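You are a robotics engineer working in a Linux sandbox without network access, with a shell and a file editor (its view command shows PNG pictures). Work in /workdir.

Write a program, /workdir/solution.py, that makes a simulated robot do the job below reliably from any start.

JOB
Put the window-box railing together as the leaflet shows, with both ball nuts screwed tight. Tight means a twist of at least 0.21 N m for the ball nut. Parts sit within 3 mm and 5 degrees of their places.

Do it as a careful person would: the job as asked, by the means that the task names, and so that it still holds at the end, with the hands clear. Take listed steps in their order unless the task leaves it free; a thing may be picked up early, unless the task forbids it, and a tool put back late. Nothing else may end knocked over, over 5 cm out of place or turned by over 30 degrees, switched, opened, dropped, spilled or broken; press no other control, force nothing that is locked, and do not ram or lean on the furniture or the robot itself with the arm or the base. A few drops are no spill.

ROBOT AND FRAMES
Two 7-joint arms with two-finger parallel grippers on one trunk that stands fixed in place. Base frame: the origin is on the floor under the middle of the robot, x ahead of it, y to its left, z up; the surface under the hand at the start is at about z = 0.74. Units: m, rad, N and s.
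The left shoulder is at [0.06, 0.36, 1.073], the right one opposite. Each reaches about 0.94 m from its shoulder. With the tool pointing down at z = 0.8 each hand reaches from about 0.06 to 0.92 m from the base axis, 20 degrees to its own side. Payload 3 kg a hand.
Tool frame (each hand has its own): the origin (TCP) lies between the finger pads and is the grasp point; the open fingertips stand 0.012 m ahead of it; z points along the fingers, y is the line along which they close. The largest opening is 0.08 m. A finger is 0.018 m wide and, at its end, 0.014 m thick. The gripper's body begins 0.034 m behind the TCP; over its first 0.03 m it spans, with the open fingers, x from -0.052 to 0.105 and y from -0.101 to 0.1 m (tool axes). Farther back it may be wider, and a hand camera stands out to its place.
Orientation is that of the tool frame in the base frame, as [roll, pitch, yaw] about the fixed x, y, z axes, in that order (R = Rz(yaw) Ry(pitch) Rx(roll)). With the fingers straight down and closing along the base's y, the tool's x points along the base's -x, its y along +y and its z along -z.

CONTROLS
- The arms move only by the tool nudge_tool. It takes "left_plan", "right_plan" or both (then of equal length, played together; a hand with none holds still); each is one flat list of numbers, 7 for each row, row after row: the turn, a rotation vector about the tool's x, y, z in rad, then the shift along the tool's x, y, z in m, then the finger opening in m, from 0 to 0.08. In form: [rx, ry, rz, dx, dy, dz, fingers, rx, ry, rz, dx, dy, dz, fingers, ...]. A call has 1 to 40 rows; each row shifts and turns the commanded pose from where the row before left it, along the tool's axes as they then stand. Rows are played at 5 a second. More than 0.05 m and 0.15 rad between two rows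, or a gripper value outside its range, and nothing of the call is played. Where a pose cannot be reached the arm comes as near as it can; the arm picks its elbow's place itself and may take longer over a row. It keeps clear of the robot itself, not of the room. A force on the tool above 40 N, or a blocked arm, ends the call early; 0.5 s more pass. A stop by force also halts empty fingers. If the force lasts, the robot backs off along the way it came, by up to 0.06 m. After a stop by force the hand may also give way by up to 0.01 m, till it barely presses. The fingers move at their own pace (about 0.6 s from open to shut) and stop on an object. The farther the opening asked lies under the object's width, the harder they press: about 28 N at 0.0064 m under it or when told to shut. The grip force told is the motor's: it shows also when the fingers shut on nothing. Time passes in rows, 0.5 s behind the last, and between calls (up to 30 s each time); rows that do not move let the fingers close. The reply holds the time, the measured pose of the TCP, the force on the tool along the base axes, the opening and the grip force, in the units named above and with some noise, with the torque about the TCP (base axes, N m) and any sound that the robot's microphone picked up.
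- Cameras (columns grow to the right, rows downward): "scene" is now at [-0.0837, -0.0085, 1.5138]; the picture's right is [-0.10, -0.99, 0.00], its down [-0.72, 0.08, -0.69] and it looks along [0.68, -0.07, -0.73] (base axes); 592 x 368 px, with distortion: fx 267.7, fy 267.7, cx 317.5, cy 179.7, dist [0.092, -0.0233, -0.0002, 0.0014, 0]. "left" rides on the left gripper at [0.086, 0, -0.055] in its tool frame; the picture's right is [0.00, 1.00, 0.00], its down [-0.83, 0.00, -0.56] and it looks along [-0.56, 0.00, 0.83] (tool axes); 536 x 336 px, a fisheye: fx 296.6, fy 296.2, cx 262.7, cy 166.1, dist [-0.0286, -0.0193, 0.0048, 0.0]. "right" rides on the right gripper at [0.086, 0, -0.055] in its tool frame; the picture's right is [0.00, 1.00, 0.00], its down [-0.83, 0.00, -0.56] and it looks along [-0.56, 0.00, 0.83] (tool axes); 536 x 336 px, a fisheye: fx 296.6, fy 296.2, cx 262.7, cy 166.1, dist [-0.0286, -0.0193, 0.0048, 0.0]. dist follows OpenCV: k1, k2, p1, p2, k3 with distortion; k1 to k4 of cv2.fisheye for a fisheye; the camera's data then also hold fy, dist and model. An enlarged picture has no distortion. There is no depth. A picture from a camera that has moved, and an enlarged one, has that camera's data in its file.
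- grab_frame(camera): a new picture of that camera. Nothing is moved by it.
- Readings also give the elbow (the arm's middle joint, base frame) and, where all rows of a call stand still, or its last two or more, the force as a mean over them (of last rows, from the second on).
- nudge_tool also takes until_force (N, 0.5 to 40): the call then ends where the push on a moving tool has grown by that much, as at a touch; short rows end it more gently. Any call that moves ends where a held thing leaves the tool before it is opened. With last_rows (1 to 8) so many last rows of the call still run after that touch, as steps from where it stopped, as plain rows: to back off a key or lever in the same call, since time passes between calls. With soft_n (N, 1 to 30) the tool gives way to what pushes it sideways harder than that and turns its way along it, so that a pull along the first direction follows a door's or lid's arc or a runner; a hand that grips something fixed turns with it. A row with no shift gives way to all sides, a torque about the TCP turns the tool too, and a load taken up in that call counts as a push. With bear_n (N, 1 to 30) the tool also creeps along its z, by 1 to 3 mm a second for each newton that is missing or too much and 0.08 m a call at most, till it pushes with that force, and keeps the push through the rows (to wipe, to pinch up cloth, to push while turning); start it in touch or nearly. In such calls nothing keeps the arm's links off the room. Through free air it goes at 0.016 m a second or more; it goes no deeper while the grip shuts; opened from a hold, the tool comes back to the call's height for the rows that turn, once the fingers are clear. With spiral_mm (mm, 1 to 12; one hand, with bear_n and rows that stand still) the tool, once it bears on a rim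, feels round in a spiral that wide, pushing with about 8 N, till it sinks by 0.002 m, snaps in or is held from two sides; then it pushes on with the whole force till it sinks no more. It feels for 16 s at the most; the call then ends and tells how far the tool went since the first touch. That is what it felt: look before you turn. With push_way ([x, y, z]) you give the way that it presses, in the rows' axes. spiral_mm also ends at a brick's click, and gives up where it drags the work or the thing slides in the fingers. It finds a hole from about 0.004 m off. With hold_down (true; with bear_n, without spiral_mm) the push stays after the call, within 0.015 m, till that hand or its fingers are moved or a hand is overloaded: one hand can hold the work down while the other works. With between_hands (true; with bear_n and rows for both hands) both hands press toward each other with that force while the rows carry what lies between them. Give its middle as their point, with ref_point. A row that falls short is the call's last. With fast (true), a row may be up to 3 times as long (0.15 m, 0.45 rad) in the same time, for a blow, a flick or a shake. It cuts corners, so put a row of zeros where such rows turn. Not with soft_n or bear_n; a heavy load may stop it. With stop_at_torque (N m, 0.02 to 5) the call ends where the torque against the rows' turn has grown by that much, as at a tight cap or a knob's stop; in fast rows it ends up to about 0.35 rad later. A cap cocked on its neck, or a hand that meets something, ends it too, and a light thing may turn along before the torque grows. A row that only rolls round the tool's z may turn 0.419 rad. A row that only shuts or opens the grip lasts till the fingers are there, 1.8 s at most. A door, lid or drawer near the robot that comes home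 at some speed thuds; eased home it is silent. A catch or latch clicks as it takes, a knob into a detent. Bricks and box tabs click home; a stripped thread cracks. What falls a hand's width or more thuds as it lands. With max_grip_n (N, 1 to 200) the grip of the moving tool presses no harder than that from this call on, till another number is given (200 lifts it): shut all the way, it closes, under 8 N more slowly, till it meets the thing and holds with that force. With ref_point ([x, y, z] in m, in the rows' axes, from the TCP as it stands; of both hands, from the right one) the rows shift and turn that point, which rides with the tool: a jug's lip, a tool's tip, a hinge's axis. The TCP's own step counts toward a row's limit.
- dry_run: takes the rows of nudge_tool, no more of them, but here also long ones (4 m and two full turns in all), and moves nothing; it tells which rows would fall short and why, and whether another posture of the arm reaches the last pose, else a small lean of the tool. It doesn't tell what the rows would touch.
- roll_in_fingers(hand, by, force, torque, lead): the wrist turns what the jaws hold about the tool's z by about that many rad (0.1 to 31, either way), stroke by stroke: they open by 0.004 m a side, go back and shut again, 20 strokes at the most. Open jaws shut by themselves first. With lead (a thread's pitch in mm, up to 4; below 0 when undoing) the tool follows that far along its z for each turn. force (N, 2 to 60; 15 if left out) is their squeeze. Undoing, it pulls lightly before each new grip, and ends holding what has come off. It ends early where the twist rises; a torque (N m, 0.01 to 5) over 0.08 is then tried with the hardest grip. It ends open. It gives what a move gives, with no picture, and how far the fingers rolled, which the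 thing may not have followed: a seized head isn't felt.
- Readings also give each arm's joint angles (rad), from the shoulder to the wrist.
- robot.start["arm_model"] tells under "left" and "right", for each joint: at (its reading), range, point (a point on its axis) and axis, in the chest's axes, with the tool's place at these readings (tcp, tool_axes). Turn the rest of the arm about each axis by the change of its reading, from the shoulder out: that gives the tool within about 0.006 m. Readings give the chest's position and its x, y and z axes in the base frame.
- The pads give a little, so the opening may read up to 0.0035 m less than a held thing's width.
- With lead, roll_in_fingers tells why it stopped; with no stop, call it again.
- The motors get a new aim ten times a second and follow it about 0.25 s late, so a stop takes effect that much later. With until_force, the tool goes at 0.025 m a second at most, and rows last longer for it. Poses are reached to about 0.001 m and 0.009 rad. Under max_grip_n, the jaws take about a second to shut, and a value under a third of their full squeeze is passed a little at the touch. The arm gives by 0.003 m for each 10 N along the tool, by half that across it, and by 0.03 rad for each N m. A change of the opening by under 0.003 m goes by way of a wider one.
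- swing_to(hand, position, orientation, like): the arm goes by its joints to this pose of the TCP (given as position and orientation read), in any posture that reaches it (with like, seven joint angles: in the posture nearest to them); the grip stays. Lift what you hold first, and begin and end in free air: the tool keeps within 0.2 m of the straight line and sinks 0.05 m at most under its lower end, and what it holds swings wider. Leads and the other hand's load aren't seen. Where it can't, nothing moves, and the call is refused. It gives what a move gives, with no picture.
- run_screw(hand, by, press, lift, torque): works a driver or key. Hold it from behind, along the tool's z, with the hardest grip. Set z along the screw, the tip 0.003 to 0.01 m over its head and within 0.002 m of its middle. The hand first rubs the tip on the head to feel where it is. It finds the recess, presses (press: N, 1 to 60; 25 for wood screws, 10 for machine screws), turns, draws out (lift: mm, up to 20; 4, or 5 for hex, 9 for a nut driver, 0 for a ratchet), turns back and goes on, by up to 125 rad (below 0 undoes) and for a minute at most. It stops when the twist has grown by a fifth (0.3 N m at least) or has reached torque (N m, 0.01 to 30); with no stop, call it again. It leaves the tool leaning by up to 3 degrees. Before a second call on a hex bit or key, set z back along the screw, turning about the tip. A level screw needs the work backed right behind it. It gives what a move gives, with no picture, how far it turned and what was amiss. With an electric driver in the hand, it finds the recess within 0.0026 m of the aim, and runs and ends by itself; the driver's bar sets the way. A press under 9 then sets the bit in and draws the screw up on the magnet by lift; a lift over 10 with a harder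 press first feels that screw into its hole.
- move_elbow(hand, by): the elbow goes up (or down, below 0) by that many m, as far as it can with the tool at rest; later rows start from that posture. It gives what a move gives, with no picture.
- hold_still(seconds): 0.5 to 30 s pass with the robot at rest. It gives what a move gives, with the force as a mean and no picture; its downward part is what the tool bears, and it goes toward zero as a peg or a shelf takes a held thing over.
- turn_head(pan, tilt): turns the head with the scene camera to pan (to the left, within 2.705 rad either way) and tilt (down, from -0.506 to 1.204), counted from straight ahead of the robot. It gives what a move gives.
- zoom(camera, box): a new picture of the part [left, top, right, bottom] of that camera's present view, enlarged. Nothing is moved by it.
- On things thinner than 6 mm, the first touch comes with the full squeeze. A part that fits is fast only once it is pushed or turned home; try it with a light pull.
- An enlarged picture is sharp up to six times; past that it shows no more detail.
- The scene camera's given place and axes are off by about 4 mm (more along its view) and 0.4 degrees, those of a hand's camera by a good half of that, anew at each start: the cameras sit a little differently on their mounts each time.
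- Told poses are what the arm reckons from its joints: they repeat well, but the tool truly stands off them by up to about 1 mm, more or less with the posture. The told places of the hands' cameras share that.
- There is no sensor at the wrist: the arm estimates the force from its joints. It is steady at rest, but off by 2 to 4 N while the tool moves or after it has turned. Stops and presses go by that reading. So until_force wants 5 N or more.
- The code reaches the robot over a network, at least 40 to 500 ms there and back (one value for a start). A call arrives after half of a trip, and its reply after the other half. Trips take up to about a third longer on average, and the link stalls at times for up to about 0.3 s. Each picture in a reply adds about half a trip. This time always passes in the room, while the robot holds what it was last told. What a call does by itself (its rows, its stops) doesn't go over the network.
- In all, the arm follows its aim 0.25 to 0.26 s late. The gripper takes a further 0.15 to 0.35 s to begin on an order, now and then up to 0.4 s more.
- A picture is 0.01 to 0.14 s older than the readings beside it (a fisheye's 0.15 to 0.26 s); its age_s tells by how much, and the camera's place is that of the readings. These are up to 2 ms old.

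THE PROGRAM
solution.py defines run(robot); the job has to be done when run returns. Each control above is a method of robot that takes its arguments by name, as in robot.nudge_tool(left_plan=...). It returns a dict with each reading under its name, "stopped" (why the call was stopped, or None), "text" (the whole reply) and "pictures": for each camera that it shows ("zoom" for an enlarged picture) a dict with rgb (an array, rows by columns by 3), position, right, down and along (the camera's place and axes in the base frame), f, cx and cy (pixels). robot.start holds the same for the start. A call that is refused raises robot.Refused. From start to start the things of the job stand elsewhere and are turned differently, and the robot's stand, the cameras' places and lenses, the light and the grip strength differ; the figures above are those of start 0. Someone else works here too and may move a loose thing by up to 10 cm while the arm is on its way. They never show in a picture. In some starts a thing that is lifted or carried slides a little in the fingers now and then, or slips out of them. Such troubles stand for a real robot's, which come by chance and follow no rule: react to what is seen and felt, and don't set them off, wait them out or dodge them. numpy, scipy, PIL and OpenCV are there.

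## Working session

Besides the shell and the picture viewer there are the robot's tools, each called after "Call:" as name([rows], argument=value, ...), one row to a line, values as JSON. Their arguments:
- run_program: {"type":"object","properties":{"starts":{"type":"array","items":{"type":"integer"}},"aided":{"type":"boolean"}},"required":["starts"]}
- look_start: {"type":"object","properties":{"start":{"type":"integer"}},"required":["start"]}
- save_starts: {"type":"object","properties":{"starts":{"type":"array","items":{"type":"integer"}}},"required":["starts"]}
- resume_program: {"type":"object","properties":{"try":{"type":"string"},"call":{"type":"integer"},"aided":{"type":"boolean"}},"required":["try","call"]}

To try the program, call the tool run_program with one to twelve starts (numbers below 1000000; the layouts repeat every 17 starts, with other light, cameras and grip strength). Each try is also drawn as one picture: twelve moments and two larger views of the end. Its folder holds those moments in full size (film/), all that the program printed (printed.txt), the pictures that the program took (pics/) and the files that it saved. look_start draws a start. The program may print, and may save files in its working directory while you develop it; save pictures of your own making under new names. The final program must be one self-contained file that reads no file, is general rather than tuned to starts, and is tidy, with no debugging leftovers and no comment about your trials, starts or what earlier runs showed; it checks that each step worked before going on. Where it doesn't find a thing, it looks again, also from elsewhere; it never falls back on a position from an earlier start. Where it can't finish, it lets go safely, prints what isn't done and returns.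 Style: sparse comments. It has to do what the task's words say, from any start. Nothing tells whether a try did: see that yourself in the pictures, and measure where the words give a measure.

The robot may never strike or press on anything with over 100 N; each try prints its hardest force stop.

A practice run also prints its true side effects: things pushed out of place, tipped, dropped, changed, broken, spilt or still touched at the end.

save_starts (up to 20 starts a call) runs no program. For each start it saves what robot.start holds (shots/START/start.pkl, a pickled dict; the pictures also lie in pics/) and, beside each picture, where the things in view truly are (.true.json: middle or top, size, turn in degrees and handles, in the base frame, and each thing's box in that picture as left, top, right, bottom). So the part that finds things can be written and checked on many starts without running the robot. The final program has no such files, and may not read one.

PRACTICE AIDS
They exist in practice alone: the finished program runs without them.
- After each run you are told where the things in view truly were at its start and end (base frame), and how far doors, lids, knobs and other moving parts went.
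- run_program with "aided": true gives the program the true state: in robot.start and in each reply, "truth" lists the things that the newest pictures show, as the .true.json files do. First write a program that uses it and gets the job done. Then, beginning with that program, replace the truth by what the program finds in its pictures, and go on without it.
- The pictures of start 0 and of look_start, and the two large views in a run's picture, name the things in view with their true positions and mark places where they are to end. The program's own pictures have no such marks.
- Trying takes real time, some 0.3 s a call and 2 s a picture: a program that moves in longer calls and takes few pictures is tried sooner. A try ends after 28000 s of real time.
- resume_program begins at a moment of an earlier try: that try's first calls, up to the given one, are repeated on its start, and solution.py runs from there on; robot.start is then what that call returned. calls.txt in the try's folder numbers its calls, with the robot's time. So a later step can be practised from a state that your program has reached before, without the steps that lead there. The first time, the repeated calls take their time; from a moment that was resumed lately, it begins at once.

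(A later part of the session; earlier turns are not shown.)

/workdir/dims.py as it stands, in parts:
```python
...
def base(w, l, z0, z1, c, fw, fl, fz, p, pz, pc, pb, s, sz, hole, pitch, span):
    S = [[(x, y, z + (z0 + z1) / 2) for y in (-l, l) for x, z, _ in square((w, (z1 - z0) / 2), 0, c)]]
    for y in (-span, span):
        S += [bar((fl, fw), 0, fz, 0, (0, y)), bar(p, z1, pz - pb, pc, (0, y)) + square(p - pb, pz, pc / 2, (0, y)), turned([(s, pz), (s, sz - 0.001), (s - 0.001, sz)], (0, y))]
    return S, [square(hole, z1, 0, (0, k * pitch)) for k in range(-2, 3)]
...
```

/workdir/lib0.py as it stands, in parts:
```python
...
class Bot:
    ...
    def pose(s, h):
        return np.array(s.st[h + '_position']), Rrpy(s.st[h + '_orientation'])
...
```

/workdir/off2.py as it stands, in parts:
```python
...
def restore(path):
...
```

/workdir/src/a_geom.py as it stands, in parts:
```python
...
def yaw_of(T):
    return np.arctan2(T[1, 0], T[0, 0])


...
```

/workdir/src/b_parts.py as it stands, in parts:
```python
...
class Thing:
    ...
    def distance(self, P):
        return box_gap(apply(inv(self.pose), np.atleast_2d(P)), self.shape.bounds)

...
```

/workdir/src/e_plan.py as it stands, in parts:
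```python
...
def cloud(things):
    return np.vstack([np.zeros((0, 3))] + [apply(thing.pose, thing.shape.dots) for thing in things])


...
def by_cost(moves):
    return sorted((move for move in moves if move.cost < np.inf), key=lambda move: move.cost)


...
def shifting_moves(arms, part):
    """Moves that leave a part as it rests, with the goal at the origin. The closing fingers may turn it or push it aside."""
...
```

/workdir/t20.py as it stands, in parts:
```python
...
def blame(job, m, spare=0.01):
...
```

```bash
cd /workdir && cat dbg.py mk.py exp11.py exp10.py exp9.py off2.py t20.py t21.py ed.py
```

```text
# ======== development only
import pickle as _pk, time as _tm, base64 as _b64, traceback as _tb, zlib as _zl
np.set_printoptions(suppress=True, linewidth=200)
_log = open('log.txt', 'w'); _S = dict(n=0, calls=0, t=0, views=[], truth=None)
def LOG(*a): print(*a, file=_log, flush=True)
def _p(T): return np.round(np.r_[T[:3, 3] * 1000, rotvec(T) * 1000], 1).tolist()
class _Robot:
    def __init__(s, r): s._r = r; s.start = r.start; s.Refused = r.Refused
    def __getattr__(s, name):
        f = getattr(s._r, name)
        def g(**k):
            _S['calls'] += 1
            try: rep = f(**k)
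            except s.Refused as e: LOG(f"  #{_S['calls']} {name} REFUSED {e}"); raise
            if rep.get('truth'): _S['truth'] = rep['truth']
            if name in ('zoom', 'hold_still', 'turn_head'): return rep
            h = k.get('hand') or ('left' if 'left_plan' in k else 'right'); _S['t'] = rep['time_s']
            skip = ('time_s', 'left_', 'right_', 'chest', 'head pan', 'left joints', 'right joints')
            extra = [l for l in rep['text'].split('\n') if not l.startswith(skip)]
            rows = len(k.get(h + '_plan', [])) // 7; opts = {a: b for a, b in k.items() if not a.endswith('_plan') and a not in ('hand', 'position', 'orientation', 'like')}
            LOG(f"  #{_S['calls']} {rep['time_s']} {name[:5]} {h[0]} {rows or ''} {opts or ''} p{rep[h + '_position']} w{rep[h + '_width']} F{rep[h + '_wrist_force']} M{rep[h + '_wrist_torque']} q{np.round(rep[h + '_joint angles'], 1)[2:].tolist()}", extra or '')
            if rep['stopped']: LOG('     STOPPED', rep['stopped'])
            return rep
        return g
def _flush():
    for v in _S['views']:
        if v.dirty:
            im = (255 * (v.rgb / 255.) ** 0.7).astype(np.uint8)
            for uv in v.drawn:
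                for u in uv: cv2.circle(im, tuple((u * 16).astype(int).tolist()), 10, (255, 0, 0), -1, cv2.LINE_AA, 4)
            cv2.imwrite(v.name + '.jpg', im[..., ::-1]); v.dirty = False
    _S['views'] = _S['views'][-3:]
_look = Arm.look
def _dbg_look(self, points, margin=0.01):
    _flush(); v = _look(self, points, margin); _S['n'] += 1
    if _S['truth']:
        c = np.mean(np.atleast_2d(points), axis=0); tt = _S['truth']; tt = tt['things'] if isinstance(tt, dict) else tt
        if 'survey' not in __import__('sys')._getframe(1).f_code.co_name: LOG('     truth', [(t['name'], t['centre'], t['yaw'], t['tilt']) for t in tt if norm((np.array(t['centre']) - c)[:2]) < 0.03 and (t['name'] != 'picket' or len(tt) < 4 or 1)])
    import sys; v.name = f"v{_S['n']:03d}_{sys._getframe(1).f_code.co_name}"; v.drawn = []; v.dirty = True; _S['views'].append(v)
    _pk.dump(dict(png=cv2.imencode('.png', v.rgb)[1], f=v.f, cx=v.centre[0] + 0.5, cy=v.centre[1] + 0.5, position=v.told[:3, 3], right=v.told[:3, 0], down=v.told[:3, 1], along=v.told[:3, 2],
                  tool=v.tool, pose=self.pose, mount=self.mount, width=self.width, hand=self.name, q=self.joints, grip=self.grip, held=self.held and self.held.kind,
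                  things=[(t.kind, t.pose) for t in _S['job'].things()], truth=_S['truth']), open(v.name + '.pkl', 'wb'))
    return v
Arm.look = _dbg_look
_refine = refine
def refine(views, shape, T, spread, reach=0.002, axes=np.eye(4)):
    U, s = _refine(views, shape, T, spread, reach, axes)
    import sys; who = sys._getframe(1).f_code.co_name; who = who if who[0] != '<' else sys._getframe(2).f_code.co_name
    if len(views) <= 2 and all(hasattr(v, 'name') and 'survey' not in v.name for v in views):
        kind = [k for k in SHAPES if SHAPES[k] is shape][0]
        for v in views: v.drawn.append(v.lines(shape, U, 5 / v.scale(apply(U, shape.corners)))[1]); v.dirty = True
        LOG(f'     fit {views[0].name} {who} {kind} d{_p(inv(axes) @ inv(T) @ U @ axes)} s {s:.2f}' + (f' like {likeness(views, Thing(kind, U)):.2f}' if kind in KIT else '') + f' cl {clarity(views[0], Thing(kind, U)):.2f}')
    return U, s
def _th(t): return f'{t.kind} {np.round(t.middle, 4)} yaw {np.degrees(yaw_of(t.pose)):.0f} tilt {np.degrees(t.tilt):.0f}'
def _trace(name):
    f = getattr(Job, name)
    def g(self, *a, **k):
        if name == 'advance': _state(self)
        def mv(x):
            T = x.source @ x.grasp; U = None if x.goal is None else x.goal @ x.grasp
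            return f'{_th(x.part)} {x.arm.name} cost {x.cost:.2f} open {x.opening:.3f} hand yaw {np.degrees(yaw_of(T)):.0f} z {T[:3, 2].round(2)}' + ('' if U is None else f' > yaw {np.degrees(yaw_of(U)):.0f} z {U[:3, 2].round(2)} at {np.round(x.goal[:3, 3], 3)}')
        d = [mv(x) if isinstance(x, Move) else _th(x) if isinstance(x, Thing) else x for x in a if isinstance(x, (Move, str, float, Thing))] if name not in ('insert', 'hang', 'set_down', 'put_back') else ''
        (name == 'is_gone' or LOG(name, *d)); t = _tm.process_time(); before = list(self.loose)
        if name in ('carry', 'hang') and a[0].part.fallen: _N.append(f"{name}:{a[0].part.kind}(fallen);")
        try: r = f(self, *a, **k)
        except Trouble as e:
            if name in ('advance', 'survey'):
                LOG('TROUBLE', e); _N.append(f"#{_S['calls']}:{e};"); _T.append(str(e))
                if len(_T) >= 4 and len(set(_T[-4:])) == 1 and 'slipped' not in _T[-1]: raise SystemError('repeats')
            raise
        if name == 'inspect': LOG('   ->', round(r[0], 2), _th(r[1]), r[1].pose[:3, 2].round(2))
        if name == 'is_gone' and r: LOG('   -> GONE'); _N.append(f'gone:{a[1].kind};')
        if name == 'seated': LOG('   ->', r and _th(r))
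        if name == 'find_base_again': LOG('  ', _th(self.base))
        if name == 'survey': LOG('  mounts', [_p(a.mount) for a in self.arms])
        if name in ('survey', 'look_round'):
            LOG('  missing', self.missing())
            for th in self.things() if name == 'survey' else [t for t in self.loose if t not in before]: LOG('  ', _th(th))
        return r
    setattr(Job, name, g)
_N = []; _T = []
for _n in ('survey', 'look_round', 'take', 'insert', 'seated', 'set_down', 'advance', 'carry', 'put_back', 'hang', 'inspect', 'screw', 'lower', 'recover', 'find_base_again', 'is_gone'): _trace(_n)
def _state(job):
    arms = [{k: v for k, v in a.__dict__.items() if k not in ('robot', 'held')} for a in job.arms]
    for a in arms: a['lens'] = {k: (np.zeros(v.shape, np.uint8) if k == 'rgb' else v) for k, v in a['lens'].items()}
    th = lambda t: t and (t.kind, t.pose)
    rest = {k: v for k, v in job.__dict__.items() if k not in ('robot', 'arms', 'base', 'rack', 'leaflet', 'loose', 'fitted', 'bare', 'survey', 'shore')}
    st = dict(arms=arms, base=th(job.base), rack=th(job.rack), leaflet=th(job.leaflet), loose=[th(t) for t in job.loose], fitted={k: th(t) for k, t in job.fitted.items()}, bare=job.bare > 0.5, calls=_S['calls'], n=_S['n'], rest=rest)
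    open(f"s{_S['calls']:04d}.state", 'wb').write(_zl.compress(_pk.dumps(st))); LOG(f"STATE {_S['calls']} rss {__import__('resource').getrusage(0).ru_maxrss >> 10}")
def _restore(robot, blob):
    st = _pk.loads(_zl.decompress(blob)); job = Job.__new__(Job); job.robot = robot; job.arms = []; job.grasps, job.doubts, job.table = [], [], np.ones(CELLS, bool); job.__dict__.update(st['rest'])
    for d in st['arms']:
        a = Arm.__new__(Arm); a.__dict__.update(d); a.robot = robot; a.held = a.origin = None; job.arms.append(a)
    th = lambda t: t and Thing(*t)
    job.base, job.rack, job.leaflet = th(st['base']), th(st['rack']), th(st['leaflet']); job.loose = [th(t) for t in st['loose']]
    job.fitted = {k: th(t) for k, t in st['fitted'].items()}; job.bare = st['bare'] * 1.0; _S['calls'], _S['n'] = st['calls'], st['n']
    job.survey = lambda: None; job.shore = cv2.distanceTransform(job.table.astype(np.uint8), cv2.DIST_L2, 3) * CELL
    return job
_init = Job.__init__
def _dbg_init(self, robot):
    if RESUME: self.__dict__.update(_restore(robot, _b64.b64decode(RESUME)).__dict__)
    else: _init(self, robot)
    _S['job'] = self
Job.__init__ = _dbg_init
_run = run
RESUME = None
def run(robot):
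    t = _tm.time()
    try: _run(_Robot(robot))
    except Exception: LOG(_tb.format_exc()); print(_tb.format_exc()[-160:])
    _flush(); print(*_N, f"calls {_S['calls']} pictures {_S['n']} sim {_S['t']} real {_tm.time() - t:.0f} cpu {_tm.process_time():.0f} rss {__import__('resource').getrusage(0).ru_maxrss >> 10}")
import sys, glob, base64
s = ''.join(open(f).read() for f in sorted(glob.glob('/workdir/src/*.py')))
if 'final' not in sys.argv:
    s += open('/workdir/dbg.py').read()
    for a in sys.argv[1:]:
        s += f"\nRESUME = {base64.b64encode(open(a, 'rb').read())!r}\n" if a.endswith('.state') else open(a).read()
open('/workdir/solution.py', 'w').write(s); compile(s, 'solution.py', 'exec')

def _assemble(self):
    arm = self.arms[0]
    T = self.base.pose @ hand_pose((0, 0, 0.078), np.pi, -1.2) @ frame(-Z * 0.002)
    arm.opening = 0.026
    self.travel(arm, T @ frame(-Z * 0.055))
    arm.home_in(T @ frame(-Z * 0.03), within=0.001)
    arm.move(T, step=0.01, until_force=8)
    arm.set_fingers(0, max_grip_n=200)
    way = self.base.pose[:3, 0]
    for d in (0.01, 0.03, 0.05, 0.08, 0.05, 0.0, -0.03):
        arm.move(shifted(T, way * d), step=0.005, until_force=30)
        arm.call('hold_still', seconds=0.5); LOG('  force', arm.force)
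        arm.look(apply(shifted(self.base.pose, way * d), bar(0.1, 0, 0.1)))
    arm.set_fingers(0.026)
    arm.move(arm.pose @ frame(-Z * 0.055))
    for thing in (self.base, *self.fitted.values()): thing.pose = shifted(thing.pose, way * d)
    self.find_base_again()
    self.recover(Trouble('x', self.loose[0]))
    self.complete('finial', 0.112)
Job.assemble = _assemble

def _assemble(self):
    kind, y = next((k, y) for k in KIT for y in KIT[k].places if (k, y) not in self.fitted)
    self.complete(kind, y)
Job.assemble = _assemble
Job.finish = lambda self: None

_rng = np.random.default_rng(); _S['drop'] = None
_take0, _call0, _swing0 = Job.take, Arm.call, Arm.swing
def _inj_take(self, move):
    _S['drop'] = None; _take0(self, move)
    p = 0 if move.part.fallen else {'picket': 0.4, 'rail': 0.3}.get(move.part.kind, 0.1)
    if _rng.random() < p: _S['drop'] = int(_rng.integers(0, 5))
def _inj_call(self, control, **k):
    if self.held and _S['drop'] is not None and control in ('nudge_tool', 'swing_to'):
        _S['drop'] -= 1
        if _S['drop'] < 0:
            _S['drop'] = None; LOG('INJECT', self.held.kind, np.round(self.pose[:3, 3], 3)); _N.append('drop')
            return _call0(self, 'nudge_tool', **{self.name + '_plan': [0, 0, 0, 0, 0, 0, self.width + 0.012] * 3 + [0] * 28})
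    return _call0(self, control, **k)
Job.take, Arm.call = _inj_take, _inj_call
def _assemble(self):
    self.survey()
    for kind in KIT:
        for y in KIT[kind].places:
            if kind in ('picket collar', 'finial') and ('picket', y) not in self.fitted: continue
            if kind in ('ball nut', 'finial') and ('rail', 0.0) not in self.fitted: continue
            try: self.complete(kind, y)
            except (Trouble, SystemError) as e: _N.append(f'GAVE UP {kind} {e};'); _T.clear(); self.free_hands(); break
Job.assemble = _assemble
from off import *
import zlib
np.set_printoptions(suppress=True, linewidth=200)
def restore(path):
    st = pickle.loads(zlib.decompress(open(path, 'rb').read())); job = Job.__new__(Job); job.robot = None; job.arms = []; job.__dict__.update(st['rest'])
    for d in st['arms']:
        a = Arm.__new__(Arm); a.__dict__.update(d); a.robot = None; a.held = None; job.arms.append(a)
    th = lambda t: t and Thing(*t)
    job.base, job.rack, job.leaflet = th(st['base']), th(st['rack']), th(st['leaflet']); job.loose = [th(t) for t in st['loose']]
    job.fitted = {k: th(t) for k, t in st['fitted'].items()}; job.bare = st['bare'] * 1.0
    job.grasps, job.doubts = [], []
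    if getattr(job, 'table', None) is None: job.table = np.ones(CELLS, bool)
    job.shore = cv2.distanceTransform(job.table.astype(np.uint8), cv2.DIST_L2, 3) * CELL
    return job
from off2 import *
job = restore('runs/022_start4/s0280.state'); job.grasps = []
def why(job, moves, part, n=40):
    dots = job.obstacles(part)
    for m in by_cost(moves)[:n]:
        T = m.source @ m.grasp; a = m.arm
        p1 = postures_for(a, [T]); p2 = postures_for(a, [T, shifted(T, Z * lift_for(m))]); p3 = postures_for(a, [T, overlook(a, T)])
        g = p1 and gap(a, p1[0], hand_boxes(m.opening + 0.01), dots); g3 = p3 and path_gap(a, p3, hand_boxes(m.opening + 0.01), dots)
        print(a.name[0], round(m.cost, 2), T[:3, 3].round(3), 'yaw', round(np.degrees(yaw_of(T))), 'z', T[:3, 2].round(2), bool(p1), bool(p2), bool(p3), g and round(g, 4), g3 and round(g3, 4))
if __name__ == '__main__':
    print(job.base.pose[:3, 3], job.leaflet.pose[:3, 3], yaw_of(job.leaflet.pose))
    part = [p for p in job.loose if p.kind == 'picket'][0]
    puts = ways_to_fit(job.arms, 'picket', job.place('picket', 0.112, 'entry'), job.obstacles(part))
    why(job, [m for m in fitting_moves(puts, part) if m.arm.name == 'left'], part)
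    why(job, [m for m in shifting_moves(job.arms, part) if m.arm.name == 'left'], part, 30)
def blame(job, m, spare=0.01):
    T = m.source @ m.grasp; a = m.arm; q = a.solve(T)
    if q is None: return 'unreach'
    boxes = hand_boxes(m.opening + spare); out = []
    for t in job.things([m.part]):
        d = cloud([t]); P = apply(inv(T), d)
        for i, b in enumerate(boxes):
            g = box_gap(P, b[None])
            if g < 0.003: out.append(f'{t.kind}:b{i}')
        for i, (p0, p1, r) in enumerate(a.links(q)[1]):
            P = d - p0; al = np.clip(P @ (p1 - p0) / ((p1 - p0) @ (p1 - p0)), 0, 1); g = norm(P - al[:, None] * (p1 - p0), axis=1).min() - r - 0.01
            if g < 0.003: out.append(f'{t.kind}:c{i}({g:.3f})')
    g = apply(T, PALM_CORNERS)[:, 2].min() - TABLE - 0.002
    if g < 0.003: out.append(f'table({g:.3f})')
    return sorted(set(out))
from off2 import *
job = restore(sys.argv[1]); job.grasps = []
job.fit = lambda m, y: print('fit', m.arm.name, m.cost, (m.source @ m.grasp).round(2))
job.carry = lambda m, there: print('carry', m.arm.name, m.cost, (m.source @ m.grasp).round(2), there.middle, m.opening)
kind, y = next((k, y) for k in KIT for y in KIT[k].places if (k, y) not in job.fitted); print(kind, y); t = time.time()
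job.advance(kind, y); print(time.time() - t)
def sub(f, *pairs):
    f = '/workdir/' + f; s = open(f).read()
    for a, b in pairs:
        assert s.count(a) == 1, (s.count(a), a)
        s = s.replace(a, b)
    open(f, 'w').write(s)
def cut(f, start, end, new):
    f = '/workdir/' + f; s = open(f).read(); assert s.count(start) == 1, (s.count(start), start)
    a = s.index(start); b = s.index(end, a + 1) if end else len(s)
    open(f, 'w').write(s[:a] + new + s[b:])
```

```bash
cd /workdir && cat src/c_view.py; ls runs/029_start44/*.state; ls runs; nproc; free -g
```

```text
# ---------------------------------------------------------------- pictures

class View:
    """An undistorted picture. told is the camera's reported pose, mount the correction to it."""

    def __init__(self, pic, mount=None):
        axes = Rotation.from_matrix(np.array([pic['right'], pic['down'], pic['along']]).T).as_matrix()
        self.told = frame(pic['position'], axes)
        self.pose = self.told if mount is None else self.told @ mount
        self.f, self.centre = pic['f'], np.array([pic['cx'], pic['cy']]) - 0.5
        self.rgb, self.hand, self.blockers, self.fields = pic['rgb'], [], [], {}
        r, g, b = np.log(cv2.GaussianBlur(self.rgb.astype(np.float32), (0, 0), 0.7) + 12).transpose(2, 0, 1)
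        self.features = np.dstack([(r + g + b) / 3, 1.5 * (r - b), 1.5 * (g - (r + b) / 2)])

    def project(self, P, pose=None):
        q = apply(inv(self.pose if pose is None else pose), P)
        return self.centre + self.f * q[..., :2] / np.maximum(q[..., 2:], 1e-3)

    def inside(self, uv, margin=3):
        return ((uv > margin) & (uv < np.array(self.rgb.shape[1::-1]) - 1 - margin)).all(-1)

    def shows(self, thing):
        """The share of the thing that lies in the picture and behind nothing known."""
        P = apply(thing.pose, thing.shape.dots[::len(thing.shape.dots) // 60])
        seen = self.inside(self.project(P))
        for other, pose in self.blockers:
            seen &= ~other.hides(apply(inv(pose), self.pose[:3, 3]), apply(inv(pose), P))
        return seen.mean()

    def on_plane(self, uv, z):
        d = np.c_[(np.atleast_2d(uv) - self.centre) / self.f, np.ones(len(np.atleast_2d(uv)))] @ self.pose[:3, :3].T
        return self.pose[:3, 3] + d * (z - self.pose[2, 3]) / d[:, 2:]

    def lines(self, shape, T, step):
        """Points on the shape's visible lines, with their pixels and the lines' normals there."""
        eye = self.pose[:3, 3]
        edge, t, P = shape.outline(apply(inv(T), eye), step)
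        uv = self.project(apply(T, P))
        keep = self.inside(uv)
        for other, pose in self.blockers:
            keep &= ~other.hides(apply(inv(pose), eye), apply(inv(pose) @ T, P))
        a, b = shape.corners[shape.ends[edge].T]
        way = (b - a) / norm(b - a, axis=1, keepdims=True)
        d = self.project(apply(T, P + 1e-4 * way)) - uv
        length = norm(d, axis=1)
        keep &= length > 0.3 * np.median(length) if len(P) else keep
        self.picked = edge[keep], t[keep]
        return P[keep], uv[keep], (d[:, ::-1] * (1, -1) / (length[:, None] + 1e-9))[keep]

    def scale(self, P):
        """Pixels per metre at the points."""
        return self.f / max(np.mean(apply(inv(self.pose), P)[..., 2]), 0.02)

    def edges_near(self, uv, normal, reach):
        """Offset and strength of the best edge across each line point."""
        reach = int(np.ceil(reach)) + 2
        s = np.arange(-reach, reach + 1)
        profile = 0
        for t in (-3, -1.5, 0, 1.5, 3):
            at = (uv[:, None] + s[None, :, None] * normal[:, None] + t * (normal[:, ::-1] * (1, -1))[:, None])
            profile = profile + cv2.remap(self.features, at.astype(np.float32), None, cv2.INTER_LINEAR,
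                                          borderMode=cv2.BORDER_REPLICATE) / 5
        slope = norm(profile[:, 2:] - profile[:, :-2], axis=2) / 2
        left, mid, right = slope[:, :-2], slope[:, 1:-1], slope[:, 2:]
        peak = (mid >= left) & (mid > right)
        k = np.argmax(peak * np.sqrt(mid) * np.exp(-0.5 * (s[2:-2] / reach) ** 2), axis=1)
        rows = np.arange(len(k))
        left, mid, right, peak = left[rows, k], mid[rows, k], right[rows, k], peak[rows, k]
        return s[2:-2][k] + peak * (right - left) / (2 * np.maximum(2 * mid - left - right, 1e-6)), mid * peak

    def match(self, shape, T, offsets, grain):
        """How well the shape's lines lie on edges with its pose T moved by each offset; grain is their spacing."""
        P, _, normal = self.lines(shape, T, max(1.5 * grain, shape.size / 40))
        if len(P) < 8:
            return np.zeros(len(offsets))
        k = min(1.0, 0.8 ** round(np.log(1.3 / (grain * self.scale(apply(T, P)))) / np.log(0.8)))
        if k not in self.fields:
            small = cv2.resize(self.features, None, fx=k, fy=k, interpolation=cv2.INTER_AREA)
            gx, gy = (cv2.Sobel(cv2.GaussianBlur(small, (0, 0), 0.6), -1, i, 1 - i, scale=1 / 8) for i in (1, 0))
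            xx, yy, xy = (gx * gx).sum(2), (gy * gy).sum(2), (gx * gy).sum(2)
            self.fields[k] = np.dstack([xx - yy, 2 * xy]) / np.sqrt((xx + yy) * (xx + yy + 0.08 ** 2) + 1e-12)[..., None]
        uv = self.project(apply(T, P) + offsets[:, None])
        seen = cv2.remap(self.fields[k], ((uv + 0.5) * k - 0.5).astype(np.float32), None, cv2.INTER_LINEAR)
        twice = np.c_[normal[:, 0] ** 2 - normal[:, 1] ** 2, 2 * normal[:, 0] * normal[:, 1]]
        return (seen * twice).sum(2).mean(1)

    def silhouette(self, things, grow=0):
        mask = np.zeros(self.rgb.shape[:2], np.uint8)
        for shape, T in things:
            for solid in shape.solids:
                if apply(inv(self.pose) @ T, solid)[:, 2].min() > 0.02:
                    cv2.fillConvexPoly(mask, cv2.convexHull(self.project(apply(T, solid)).round().astype(np.int32)), 1)
        return cv2.dilate(mask, np.ones((2 * grow + 1,) * 2, np.uint8)) > 0

    def colours(self, table_points):
        """How much each pixel looks like each material, judged against the table's colour."""
        uv = self.project(table_points)
        u, v = uv[self.inside(uv)].astype(int).T
        free = ~self.silhouette(self.hand)[v, u]
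        table = np.median(self.features[v[free], u[free]] if free.sum() > 20 else self.features.reshape(-1, 3), axis=0)
        light, red, green = (self.features - table).transpose(2, 0, 1)

        def over(value, soft):
            return np.clip(0.5 + value / soft, 0, 1).astype(np.float16)

        return {'iron': over(-red - 0.22, 0.15) * over(-light - 0.3, 0.25),
                'shiny iron': over(-red - 0.3, 0.15) * over(-light - 0.05, 0.15),
                'brass': over(red - 0.4, 0.3) * over(green - 0.13, 0.1),
                'wood': over(red - 0.22, 0.2) * over(0.13 - green, 0.1),
                'zinc': over(-red - 0.25, 0.15) * over(light + 0.7, 0.25),
                'table': over(0.3 - abs(light), 0.1) * over(0.2 - np.hypot(red, green), 0.08),
                'paper': over(light - 0.12, 0.15) * over(-red - 0.08, 0.1) * over(red + 0.42, 0.1)}


def search(views, shape, starts, span, grain, axes=(X, Y)):
    """The best match among the start poses, each moved over a grid."""
    steps = np.arange(-round(span / grain), round(span / grain) + 1) * grain
    offsets = np.array(list(itertools.product(steps, repeat=len(axes)))) @ np.array(axes)
    scores = np.array([np.mean([v.match(shape, T, offsets, grain) for v in views], axis=0) for T in starts])
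    i, j = np.unravel_index(np.argmax(scores), scores.shape)
    return shifted(starts[i], offsets[j])


def fit(views, shape, pose_of, spread, reach=0.002):
    """Adjusts x, from zero, till the lines of the shape at pose_of(x, view) lie on the pictures' edges.

    Gives x and the share of the lines that the pictures bear out."""
    spread = np.array(spread, float)
    x, support = np.zeros(len(spread)), 0.0
    for reach in np.geomspace(reach, 0.0005, 4):
        found = []
        for view in views:
            T = pose_of(x, view)
            P, uv, normal = view.lines(shape, T, min(shape.size / 50, 0.002))
            if len(P) >= 8:
                pixels = max(reach * view.scale(apply(T, P)), 2)
                offset, strength = view.edges_near(uv, normal, pixels)
                found.append((view, P, uv + offset[:, None] * normal, normal, pixels / 3, strength))
        if not found:
            return x, 0.0
        strength = np.concatenate([f[5] for f in found])

        def misses(x):
            return np.concatenate([((v.project(apply(pose_of(x, v), P)) - uv) * n).sum(1) / s
                                   for v, P, uv, n, s, _ in found])

        J = np.array([misses(x + d) - misses(x) for d in np.diag(spread * 1e-2)]).T / 1e-2
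        for _ in range(5):
            r = misses(x)
            w = 0.5 * strength ** 2 / (strength ** 2 + 0.02 ** 2) / (1 + r ** 2) ** 2
            x -= spread * np.linalg.solve(J.T @ (w[:, None] * J) + np.eye(len(x)), J.T @ (w * r) + x / spread)
        support = np.mean((np.abs(misses(x)) < 1.5) & (strength > 0.012))
    return x, support


def refine(views, shape, T, spread, reach=0.002, axes=np.eye(4)):
    """Fits the pose T; spread is how far it may be off along and round the axes, which are given in its frame."""
    def pose_of(x, _=None):
        return T @ axes @ frame(x[:3], x[3:]) @ inv(axes)

    x, support = fit(views, shape, pose_of, np.maximum(spread, 1e-7), reach)
    return pose_of(x), support


def calibrate(views, base):
    """The camera's place on its mount and the base's pose, from pictures of the base taken from many sides."""
    mount = np.eye(4)
    for reach in (0.008, 0.004, 0.002, 0.001):
        x, support = fit(views, SHAPES['base'],
                         lambda x, v: v.pose @ inv(v.pose @ frame(x[:3], x[3:6])) @ base @ frame((*x[6:8], 0), Z * x[8]),
                         [0.002] * 3 + [0.004] * 3 + [0.005, 0.005, 0.02], reach)
        mount, base = mount @ frame(x[:3], x[3:6]), base @ frame((*x[6:8], 0), Z * x[8])
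        for view in views:
            view.pose = view.told @ mount
    return mount, base, support


# ---------------------------------------------------------------- finding things on the table

CELL, CORNER, CELLS = 0.002, np.array([0.2, -0.85]), (450, 850)
LOOKS = {'base': ('iron', (0.04, 0.1, 0.16)), 'rack': ('wood', (0.01, 0.035)), 'rail': ('shiny iron', (0.012,)),
         'post collar': ('iron', (0.005, 0.012)), 'picket collar': ('iron', (0.005, 0.012)), 'picket': ('zinc', ()),
         'finial': ('brass', (0.005, 0.02, 0.04)), 'ball nut': ('brass', (0.02,))}


def table_grid(centre, half):
    return np.array([(centre[0] + x, centre[1] + y, TABLE) for x in np.arange(-half[0], half[0], 0.02)
                     for y in np.arange(-half[1], half[1], 0.02)])


def layer(views, material, z):
    """The material's share in all pictures of each cell of the level plane at height z."""
    total, count = np.zeros(CELLS, np.float32), np.zeros(CELLS, np.float32)
    cells = np.array([[0, CELL, CORNER[0]], [CELL, 0, CORNER[1]], [0, 0, TABLE + z], [0, 0, 1]])
    for view in views:
        lens = np.array([[view.f, 0, view.centre[0]], [0, view.f, view.centre[1]], [0, 0, 1]])
        seen = np.dstack([view.materials[material].astype(np.float32) * view.free, view.free])
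        flat = cv2.warpPerspective(seen, lens @ inv(view.pose)[:3] @ cells, CELLS[::-1],
                                   flags=cv2.INTER_LINEAR | cv2.WARP_INVERSE_MAP)
        total, count = total + flat[..., 0], count + flat[..., 1]
    return total / np.maximum(count, 0.5)


def candidates(views, kind, rest, yaws, number, area):
    """Poses where the kind's cross sections are filled with its material and their surroundings are not."""
    shape, (material, heights) = SHAPES[kind], LOOKS[kind]
    if rest[2, 2] < 0.9:
        heights = [Thing(kind, rest).middle[2]]
    layers = [layer(views, material, z) * area for z in heights]
    half = int(np.abs(apply(rest, shape.corners)[:, :2]).max() * 1.3 / CELL) + 8
    grid = np.mgrid[-half:half + 1, -half:half + 1].transpose(1, 2, 0) * CELL
    kernels = []
    for z in heights:
        inner = shape.holds(apply(inv(rest), np.dstack([grid, np.full(grid.shape[:2], z)])))
        far = cv2.distanceTransform((~inner).astype(np.uint8), cv2.DIST_L2, 3)
        ring = (far > 2) & (far < 7)
        kernels.append((inner / inner.sum() - 0.8 * ring / ring.sum()).astype(np.float32) / len(heights))
    turns = [cv2.getRotationMatrix2D((half, half), np.degrees(yaw), 1) for yaw in yaws]
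    scores = [sum(cv2.filter2D(filled, -1, cv2.warpAffine(k, turn, k.shape)) for filled, k in zip(layers, kernels))
              for turn in turns]
    best, which, poses = np.max(scores, axis=0), np.argmax(scores, axis=0), []
    while len(poses) < number and best.max() > 0.2:
        i, j = np.unravel_index(np.argmax(best), CELLS)
        poses.append(upright(*(CORNER + CELL * np.array([i, j])), yaws[which[i, j]]) @ rest)
        cv2.circle(best, (int(j), int(i)), 12, 0, -1)
    return poses


def prepare(views, table_points, known):
    for view in views:
        view.materials = view.colours(table_points)
        view.blockers = view.hand + [(thing.shape, thing.pose) for thing in known]
        view.free = ~(view.silhouette(view.hand, 8) | view.silhouette(view.blockers, 3))


def table_cells(bare, centre):
    """The cells within the table's edges: the stretch, ahead and across, that is mostly bare wood."""
    i, j = ((centre - CORNER) / CELL).astype(int)
    inside = np.zeros(CELLS, bool)
    rows = np.flatnonzero(bare[:i - 50, j - 250:j + 250].mean(1) < 0.25)
    front = rows[-1] + 1 if len(rows) else 0
    edges = np.flatnonzero(np.r_[True, bare[front + 5:front + 200, 1:-1].max(0) < 0.5, True]
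                           | (bare[front + 5:front + 200].mean(0) < 0.6) & (abs(np.arange(CELLS[1]) - j) > 265))
    inside[front:, edges[edges < j].max():edges[edges > j].min()] = True
    return inside


def settle(views, thing, span, grain, turns):
    """The pose of a thing on the table, looked for within the span and among the turns, and its support."""
    found = Thing(thing.kind, search(views, thing.shape, [thing.spun(a) for a in turns], span, grain))
    level = inv(found.pose) @ frame(found.middle)
    return refine(views, thing.shape, found.pose, (0.005, 0.005, 0, 0, 0, 0.1), 1.5 * grain, level)


def settle_picket(views, picket):
    """The same for a fallen picket, which may rest on something with either end."""
    level = upright(*picket.middle[:2], yaw_of(picket.pose))
    starts = [level @ frame(rot=Z * turn) @ resting('picket', np.pi / 2 + slope)
              for turn in np.arange(-0.06, 0.061, 0.02) for slope in (-0.5, -0.35, -0.22, -0.1, 0, 0.1, 0.22, 0.35, 0.5)]
    T = search(views, picket.shape, starts, 0.036, 0.003)
    T = search(views, picket.shape, [T], 0.04, 0.0015, [T[:3, 2]])
    return refine(views, picket.shape, T, (0.004, 0.004, 0.004, 0.04, 0.04, 0), 0.004, frame(Z * PICKET_LENGTH / 2))


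def likeness(views, thing):
    """How much of the thing's outline is filled with its material, and how little of the margin round it."""
    inner, outer = [], []
    for view in views:
        body = view.silhouette([(thing.shape, thing.pose)])
        gap = int(0.002 * view.scale(thing.middle)) + 2
        near, far = (view.silhouette([(thing.shape, thing.pose)], n * gap) for n in (1, 2))
        material = view.materials[LOOKS[thing.kind][0]]
        inner.append(material[body & view.free if (body & view.free).sum() > 0.2 * body.sum() else body])
        outer.append(material[far & ~near & view.free])
    inner, outer = np.concatenate(inner, dtype=float), np.concatenate(outer, dtype=float)
    return inner.sum() / max(len(inner), 1) - outer.sum() / max(len(outer), 1)


def clarity(view, thing):
    """How well the picture's edges run along the thing's lines: about 0 by chance, 0.6 or more where it is there."""
    return view.match(thing.shape, thing.pose, np.zeros((1, 3)), 0.0005)[0]


def identify(views, thing):
    """Tries each way that a small part may lie; gives the best score and the part lying so."""
    found = []
    for tilt in KIT[thing.kind].rests:
        other = Thing(thing.kind, upright(*thing.middle[:2]) @ resting(thing.kind, tilt))
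        other.pose, support = settle(views, other, 0.012, 0.0015, np.arange(0, 6.28 if 0 < tilt < np.pi else 1.57, 0.13))
        found.append((support * min(1, likeness(views, other) / 0.4), other))
    return max(found, key=lambda f: f[0])


def turns_to_try(thing):
    if thing.shape.size > 0.1:
        return np.arange(-0.06, 0.061, 0.02)
    return [0] if thing.kind == 'ball nut' and not thing.fallen else np.arange(-0.8, 0.79, 0.16)


def find(views, kind, number, area=True, tilt=0.0):
    """Things of the kind that the pictures may show at this tilt, each with a score up to 1."""
    large = SHAPES[kind].size > 0.1
    yaws = np.arange(-1.57, 1.57, 0.06) if large else np.arange(0, 6.28 if 0 < tilt < np.pi else 1.57, 0.2)
    found = []
    for T in candidates(views, kind, resting(kind, tilt), yaws, number, area):
        thing = Thing(kind, T)
        showing = [v for v in views if v.shows(thing) > (0.25 if large else 0.6)]
        if showing:
            if kind == 'picket':
                thing.pose, support = settle_picket(showing, thing)
            else:
                thing.pose, support = settle(showing, thing, *((0.021, 0.003) if large else (0.005, 0.001)), turns_to_try(thing))
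            found.append((support * min(1, likeness(showing, thing) / 0.55), thing))
    return sorted(found, key=lambda f: -f[0])


def find_leaflet(view):
    paper = cv2.morphologyEx((view.materials['paper'] > 0.5).astype(np.uint8), cv2.MORPH_CLOSE, np.ones((7, 7)))
    best = None, 0
    for contour in cv2.findContours(cv2.morphologyEx(paper, cv2.MORPH_OPEN, np.ones((9, 9))), 0, 2)[0]:
        ends = view.on_plane(cv2.approxPolyDP(cv2.convexHull(contour), 4, True)[:, 0], TABLE)
        for a, b in zip(ends, np.roll(ends, 1, axis=0)):
            if 0.2 < norm(a - b) < 0.5 and abs(a[0] - b[0]) < abs(a[1] - b[1]) and 0.4 < a[0] < 1.2:
                T = upright(*((a + b) / 2)[:2], wrap(np.arctan2(a[0] - b[0], b[1] - a[1]), np.pi))
                T = search([view], SHAPES['leaflet'], [T], 0.1, 0.008)
                found = settle([view], Thing('leaflet', T), 0.016, 0.004, (-0.06, -0.03, 0, 0.03, 0.06))
                best = max(best, found, key=lambda f: f[1])
    return best
runs/029_start44/s0702.state
runs/029_start44/s0706.state
runs/029_start44/s0710.state
runs/029_start44/s0714.state
002_start1
003_start0
004_start0
005_start0
006_start0
006_start13
007_start0
007_start1
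007_start7
008_start0
009_start4
010_start4
011_start4
012_start4
013_start4
014_start4
015_start4
016_start4
017_start2
017_start3
018_start3
019_start0
019_start1
019_start10
019_start11
019_start12
019_start13
019_start14
019_start5
019_start6
019_start7
019_start8
019_start9
020_start0
020_start12
020_start15
020_start16
020_start4
020_start5
020_start8
020_start9
021_start16
022_start0
022_start12
022_start14
022_start15
022_start16
022_start4
022_start5
022_start9
023_start16
024_start16
025_start4
026_start4
027_start18
027_start19
027_start20
027_start22
027_start23
027_start24
027_start25
027_start27
027_start28
027_start30
027_start31
027_start32
028_start34
028_start35
028_start36
028_start37
028_start39
028_start41
028_start44
028_start47
028_start48
028_start49
029_start44
2
               total        used        free      shared  buff/cache   available
Mem:               3           0           3           0           0           3
Swap:              0           0           0
```

```bash
cd /workdir && cat t16.py; python3 t16.py 028; cat t12.py; cat lg.py
```

```text
import re, glob, sys
for f in sorted(glob.glob(f'runs/{sys.argv[1]}_start*/log.txt')):
    L = open(f).read().split('\n'); takes = 0; t0 = None; out = []
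    for i, l in enumerate(L):
        if l.startswith('take '): takes += 1; tk = l; seq = []; t0 = None
        m = re.match(r'  #(\d+) ([\d.]+) (\w+) (\w) (\d*) (\{.*?\})? ?p\[(.*?)\] w([\d.]+)', l)
        if m and takes:
            if t0 is None and m.group(6) and 'max_grip' in m.group(6): t0 = float(m.group(2))
            elif t0: seq.append(f"{m.group(3)[:2]}@{float(m.group(2)) - t0:.1f}z{float(m.group(7).split(',')[2]):.2f}")
            if 'left the tool' in l:
                nxt = [x for x in L[i:i + 400] if x.startswith('   ' + tk.split('[')[0][5:])][:1]
                out.append(f"  #{m.group(1)} take{takes} {tk[5:50]} | {' '.join(seq[-6:])} | at [{m.group(7)}] -> {nxt and nxt[0].split('[')[1]}")
    print(f, 'takes', takes); print('\n'.join(out))
runs/028_start34/log.txt takes 25

runs/028_start35/log.txt takes 30
  #73 take1 post collar [ 0.6065 -0.3556  0.7493] yaw 9 t | nu@1.0z0.77 nu@2.2z0.77 | at [0.6058, -0.355, 0.7746] ->  0.6036 -0.3452  0.7494] yaw 13 tilt 0
  #404 take18 picket collar [ 0.689  -0.2956  0.7484] yaw 3 | nu@1.1z0.77 nu@3.6z0.77 | at [0.689, -0.299, 0.7746] ->  0.6901 -0.2997  0.7484] yaw 34 tilt 0
  #602 take26 finial [ 0.7963 -0.5146  0.7677] yaw 75 tilt  | nu@1.3z0.78 nu@4.4z0.84 sw@7.0z0.84 sw@9.7z0.84 | at [0.4989, -0.1598, 0.8413] ->  0.5436 -0.1534  0.751 ] yaw -149 tilt 90
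runs/028_start36/log.txt takes 25

runs/028_start37/log.txt takes 25

runs/028_start39/log.txt takes 25

runs/028_start41/log.txt takes 25

runs/028_start44/log.txt takes 28
  #590 take25 finial [ 0.7329 -0.4581  0.7677] yaw -6 tilt  | nu@0.9z0.78 nu@3.1z0.88 sw@5.5z0.88 nu@7.0z1.01 | at [0.7783, -0.0789, 1.0085] ->  0.6813 -0.0899  0.751 ] yaw -177 tilt 90
  #635 take27 finial [0.5695 0.0956 0.7678] yaw 0 tilt 0 ri | nu@0.8z0.78 nu@2.4z0.84 sw@3.5z0.84 sw@6.3z0.84 | at [0.5013, 0.1303, 0.8442] -> 0.5009 0.1121 0.7678] yaw 36 tilt 0
runs/028_start47/log.txt takes 23

runs/028_start48/log.txt takes 26

runs/028_start49/log.txt takes 30

from off2 import *
def dry(path):
    job = restore(path); t = time.time(); job.grasps, job.doubts = [], []
    if getattr(job, 'table', None) is None: job.table = np.ones(CELLS, bool)
    for a in job.arms: a.parked = True
    out = []
    def d(move): return f"{move.part.kind[0:2] if 'collar' not in move.part.kind else move.part.kind[:2] + 'c'}{move.arm.name[0].upper()}{move.cost:.1f}"
    def route(move, T):
        a = move.arm; a.pose = shifted(move.source @ move.grasp, Z * lift_for(move)); a.joints = a.solve(a.pose); t = time.time()
        boxes = hand_boxes(KIT[move.part.kind].width, apply(inv(move.grasp), move.part.shape.dots))
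        r = low_route(a, T, a.solve(T), boxes, job.obstacles(move.part), job.inland)
        if r is None: return f'(HIGH {time.time() - t:.1f}s)'
        v = [s for s in r if s.ndim == 2]; v = v[-2] if len(v) > 1 else v[-1]
        return f'({len(r)}:{(v[:2, 3] - T[:2, 3])[0] * 100:.0f},{(v[:2, 3] - T[:2, 3])[1] * 100:.0f}' + (f' {time.time() - t:.1f}s' if time.time() - t > 1 else '') + ')'
    def fit_(move, y):
        out.append(d(move) + route(move, shifted(job.place(move.part.kind, y, 'entry'), Z * 0.025 - 0.055 * X * (move.part.kind == 'rail')) @ frame(rot=(inv(job.base.pose) @ move.goal)[:3, :3]) @ move.grasp)); job.loose.remove(move.part); job.fitted[move.part.kind, y] = Thing(move.part.kind, job.place(move.part.kind, y))
        for a in job.arms: a.parked = a is not move.arm
    def carry(move, there):
        out.append(f"[{d(move)}{route(move, shifted(move.goal, Z * 0.05) @ move.grasp)} {(move.part.middle - job.base.pose[:3, 3])[:2].round(2)}>{(there.middle - job.base.pose[:3, 3])[:2].round(2)} t{time.time() - t:.0f}]"); move.part.pose = there.pose
        if len(out) > 45: raise Trouble('loop')
    job.fit, job.carry = fit_, carry
    try:
        for kind in KIT:
            for y in KIT[kind].places:
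                while (kind, y) not in job.fitted: job.advance(kind, y)
    except Trouble as e: out.append(f'TROUBLE {e} {[(p.middle - job.base.pose[:3, 3])[:2].round(3) for p in job.loose if p.kind == kind]}')
    print(path.split('/')[1], job.base.pose[:2, 3].round(2), ' '.join(out), f'{time.time() - t:.0f}s', flush=True)
if __name__ == '__main__':
    for n in sys.argv[1:]:
        dry(sorted(glob.glob(f'runs/022_start{n}/s*.state') or glob.glob(f'runs/01[79]_start{n}/s*.state') or glob.glob(f'runs/009_start{n}/s*.state'))[0])
import sys, re
f, a, b = sys.argv[1], int(sys.argv[2]), int(sys.argv[3]); n = 0; ref = 0
for l in open(f'/workdir/runs/{f}/log.txt'):
    m = re.match(r'  #(\d+)', l)
    if m: n = int(m.group(1))
    if a <= n <= b:
        if 'REFUSED' in l:
            ref += 1
            if ref > 1: continue
        elif m and 'nudge' not in l: ref = 0
        if l.startswith(('     STOPPED', 'STATE')) or (l.startswith('     truth') and 't' not in sys.argv[4:]): continue
        if m and 'q' in sys.argv[4:] and not ('stopped' in l or 'heard' in l or 'REFUSED' in l): continue
        l = re.sub(r' M\[.*?\]', '', l) if 'm' not in sys.argv[4:] else l
        l = re.sub(r"stopped in row (\d+) \(\w+ hand\): (.{25}).*", r'STOP\1 \2', l).replace("'until_force': ", 'uf').replace("'max_grip_n': ", 'g').replace(', ', ',').replace('nudge ', '').replace('np.float64', '')
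        print(re.sub(r' +', ' ', l.strip())[:190])
```

```bash
cd /workdir && cp -r src src_v4 && cat off.py | head -20 && cat > t32.py <<'E'
from t20 import *
job = restore('runs/029_start44/s0702.state')
print(job.base.pose[:3,3], yaw_of(job.base.pose), job.leaflet.pose[:3,3], yaw_of(job.leaflet.pose))
for p in job.loose: print(p.kind, p.middle, p.tilt, p.pose[:3,2], job.leaflet.distance(cloud([p])))
part = [p for p in job.loose if p.fallen][0]
ms = shifting_moves(job.arms, part)
print(len(ms))
from collections import Counter
c = Counter()
for m in by_cost(ms):
    b = blame(job, m)
    if b != 'unreach':
        T = m.source @ m.grasp
        c[(m.arm.name, round(np.degrees(yaw_of(T))/15)*15, tuple(T[:3,2].round(1)), tuple(b))] += 1
for k, v in sorted(c.items(), key=lambda kv: len(kv[0][3]))[:40]: print(k, v)
E
python3 t32.py
```

```text
import pickle, glob, json, sys, time, os
from PIL import Image
for _f in sorted(glob.glob('/workdir/src/*.py')): exec(compile(open(_f).read(), _f, 'exec'))
class Fake:
    def __init__(s, n): s.start = pickle.load(open(f'/workdir/shots/{n % 17}/start.pkl', 'rb'))
def loadv(f, mount=None):
    z = pickle.load(open(f, 'rb'))
    if 'png' in z: z['rgb'] = cv2.imdecode(z['png'], 1)
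    v = View(z, z.get('mount') if mount is None else mount); v.z = z; v.name = os.path.basename(f)[:-4]
    if 'tool' in z: v.tool = z['tool']; v.hand = v.blockers = [(finger_shape(z['width']), v.tool)]
    return v
def draw(views, items, out, cols=3, size=536, gam=0.7):
    ims = []
    for k, v in enumerate(views):
        im = (255 * (v.rgb / 255.) ** gam).astype(np.uint8)
        for shape, T in (items(k) if callable(items) else items):
            P, uv, n = v.lines(shape, T, 4 * max(1, 536 / size) / v.scale(apply(T, shape.corners)))
            for u in uv: cv2.circle(im, tuple((u * 16).astype(int)), 8, (255, 0, 0), -1, cv2.LINE_AA, 4)
        c = np.zeros((size, size, 3), np.uint8); s = size / max(im.shape[:2]); im = cv2.resize(im, None, fx=s, fy=s, interpolation=cv2.INTER_AREA); c[:im.shape[0], :im.shape[1]] = im[:size, :size]
        cv2.putText(c, getattr(v, 'name', ''), (4, 14), 0, 0.45, (255, 255, 0), 1); ims.append(c)
[0.61295828 0.00080544 0.74      ] -0.020402883226205603 [ 0.83178894 -0.21869559  0.74      ] 0.20015079365706115
finial [ 0.74999631 -0.09229113  0.751     ] 1.570796326793989 [-0.00103113  0.99999947  0.        ] 0.0419526701698365
2464
('right', 105, (np.float64(-0.1), np.float64(0.5), np.float64(-0.9)), ('leaflet:b0',)) 1
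('right', -75, (np.float64(-0.1), np.float64(0.5), np.float64(-0.9)), ('leaflet:b0',)) 1
('right', 105, (np.float64(-0.2), np.float64(0.7), np.float64(-0.7)), ('leaflet:b0',)) 2
('right', 105, (np.float64(-0.2), np.float64(0.6), np.float64(-0.8)), ('leaflet:b0',)) 1
('right', 165, (np.float64(-0.3), np.float64(0.1), np.float64(-1.0)), ('finial:c2(-0.004)', 'finial:c2(-0.009)')) 1
('right', -60, (np.float64(-0.3), np.float64(0.5), np.float64(-0.9)), ('leaflet:b0', 'leaflet:b1')) 2
('right', 105, (np.float64(-0.2), np.float64(0.6), np.float64(-0.8)), ('leaflet:b0', 'rail:c3(0.001)')) 1
('right', -60, (np.float64(-0.2), np.float64(0.4), np.float64(-0.9)), ('leaflet:b0', 'leaflet:b1')) 1
('right', 165, (np.float64(-0.3), np.float64(0.1), np.float64(-1.0)), ('finial:c2(-0.003)', 'finial:c2(-0.007)')) 1
('right', 150, (np.float64(-0.3), np.float64(0.1), np.float64(-1.0)), ('finial:c2(-0.005)', 'leaflet:b0')) 1
('right', 105, (np.float64(-0.1), np.float64(0.5), np.float64(-0.9)), ('leaflet:b0', 'leaflet:b1')) 1
('right', -75, (np.float64(-0.1), np.float64(0.5), np.float64(-0.9)), ('leaflet:b0', 'leaflet:b1')) 1
('right', 120, (np.float64(-0.3), np.float64(0.5), np.float64(-0.9)), ('leaflet:b0', 'leaflet:b1')) 1
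('right', 105, (np.float64(-0.2), np.float64(0.7), np.float64(-0.7)), ('leaflet:b0', 'leaflet:b1')) 1
('right', -60, (np.float64(-0.1), np.float64(0.3), np.float64(-1.0)), ('finial:c2(-0.000)', 'finial:c2(-0.009)', 'leaflet:b0')) 1
('right', -45, (np.float64(-0.2), np.float64(0.2), np.float64(-1.0)), ('finial:c2(-0.006)', 'leaflet:b0', 'leaflet:b1')) 1
('right', -60, (np.float64(-0.2), np.float64(0.4), np.float64(-0.9)), ('finial:c2(0.003)', 'leaflet:b0', 'leaflet:b1')) 1
('right', 135, (np.float64(-0.3), np.float64(0.3), np.float64(-0.9)), ('leaflet:b0', 'leaflet:b1', 'leaflet:b5')) 2
('right', 120, (np.float64(-0.3), np.float64(0.5), np.float64(-0.9)), ('leaflet:b0', 'leaflet:b1', 'leaflet:b5')) 4
('right', -60, (np.float64(-0.3), np.float64(0.5), np.float64(-0.9)), ('leaflet:b0', 'leaflet:b1', 'leaflet:b6')) 3
('right', 120, (np.float64(-0.2), np.float64(0.4), np.float64(-0.9)), ('ball nut:c3(0.003)', 'finial:c2(-0.000)', 'leaflet:b0')) 1
('right', -60, (np.float64(-0.2), np.float64(0.4), np.float64(-0.9)), ('ball nut:c3(0.003)', 'finial:c2(-0.000)', 'leaflet:b0')) 1
('right', 105, (np.float64(-0.2), np.float64(0.6), np.float64(-0.8)), ('leaflet:b0', 'leaflet:b1', 'leaflet:b5')) 3
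('right', 120, (np.float64(-0.1), np.float64(0.3), np.float64(-1.0)), ('finial:c2(-0.009)', 'leaflet:b0', 'leaflet:b1')) 1
('right', -60, (np.float64(-0.1), np.float64(0.3), np.float64(-1.0)), ('finial:c2(-0.009)', 'leaflet:b0', 'leaflet:b1')) 1
('right', 120, (np.float64(-0.3), np.float64(0.6), np.float64(-0.8)), ('leaflet:b0', 'leaflet:b1', 'leaflet:b5')) 5
('right', 90, (np.float64(-0.0), np.float64(0.8), np.float64(-0.7)), ('leaflet:b0', 'rail:c3(-0.003)', 'rail:c4(0.002)')) 1
('right', 105, (np.float64(-0.2), np.float64(0.7), np.float64(-0.7)), ('leaflet:b0', 'leaflet:b1', 'leaflet:b5')) 3
('right', -45, (np.float64(-0.2), np.float64(0.2), np.float64(-1.0)), ('finial:c2(-0.005)', 'leaflet:b0', 'leaflet:b1')) 1
('right', 120, (np.float64(-0.2), np.float64(0.4), np.float64(-0.9)), ('leaflet:b0', 'leaflet:b1', 'leaflet:b5')) 1
('right', 150, (np.float64(-0.3), np.float64(0.1), np.float64(-1.0)), ('finial:c2(-0.005)', 'finial:c2(0.000)', 'leaflet:b0')) 1
('right', 120, (np.float64(-0.4), np.float64(0.7), np.float64(-0.7)), ('leaflet:b0', 'leaflet:b1', 'leaflet:b5')) 4
('right', 120, (np.float64(-0.2), np.float64(0.4), np.float64(-0.9)), ('ball nut:c3(0.002)', 'finial:c2(-0.002)', 'leaflet:b0')) 1
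('right', -60, (np.float64(-0.2), np.float64(0.4), np.float64(-0.9)), ('ball nut:c3(0.002)', 'finial:c2(-0.002)', 'leaflet:b0')) 1
('right', -60, (np.float64(-0.2), np.float64(0.4), np.float64(-0.9)), ('finial:c2(0.001)', 'leaflet:b0', 'leaflet:b1')) 1
('right', -45, (np.float64(-0.3), np.float64(0.3), np.float64(-0.9)), ('leaflet:b0', 'leaflet:b1', 'leaflet:b4')) 1
('right', -45, (np.float64(-0.3), np.float64(0.3), np.float64(-0.9)), ('finial:c2(0.003)', 'leaflet:b0', 'leaflet:b1')) 1
('right', 105, (np.float64(-0.1), np.float64(0.5), np.float64(-0.9)), ('ball nut:c3(0.002)', 'leaflet:b0', 'leaflet:b1')) 1
('right', -75, (np.float64(-0.1), np.float64(0.5), np.float64(-0.9)), ('ball nut:c3(0.002)', 'leaflet:b0', 'leaflet:b1')) 1
('right', 150, (np.float64(-0.4), np.float64(0.2), np.float64(-0.9)), ('finial:c2(-0.001)', 'leaflet:b0', 'leaflet:b5')) 1
```

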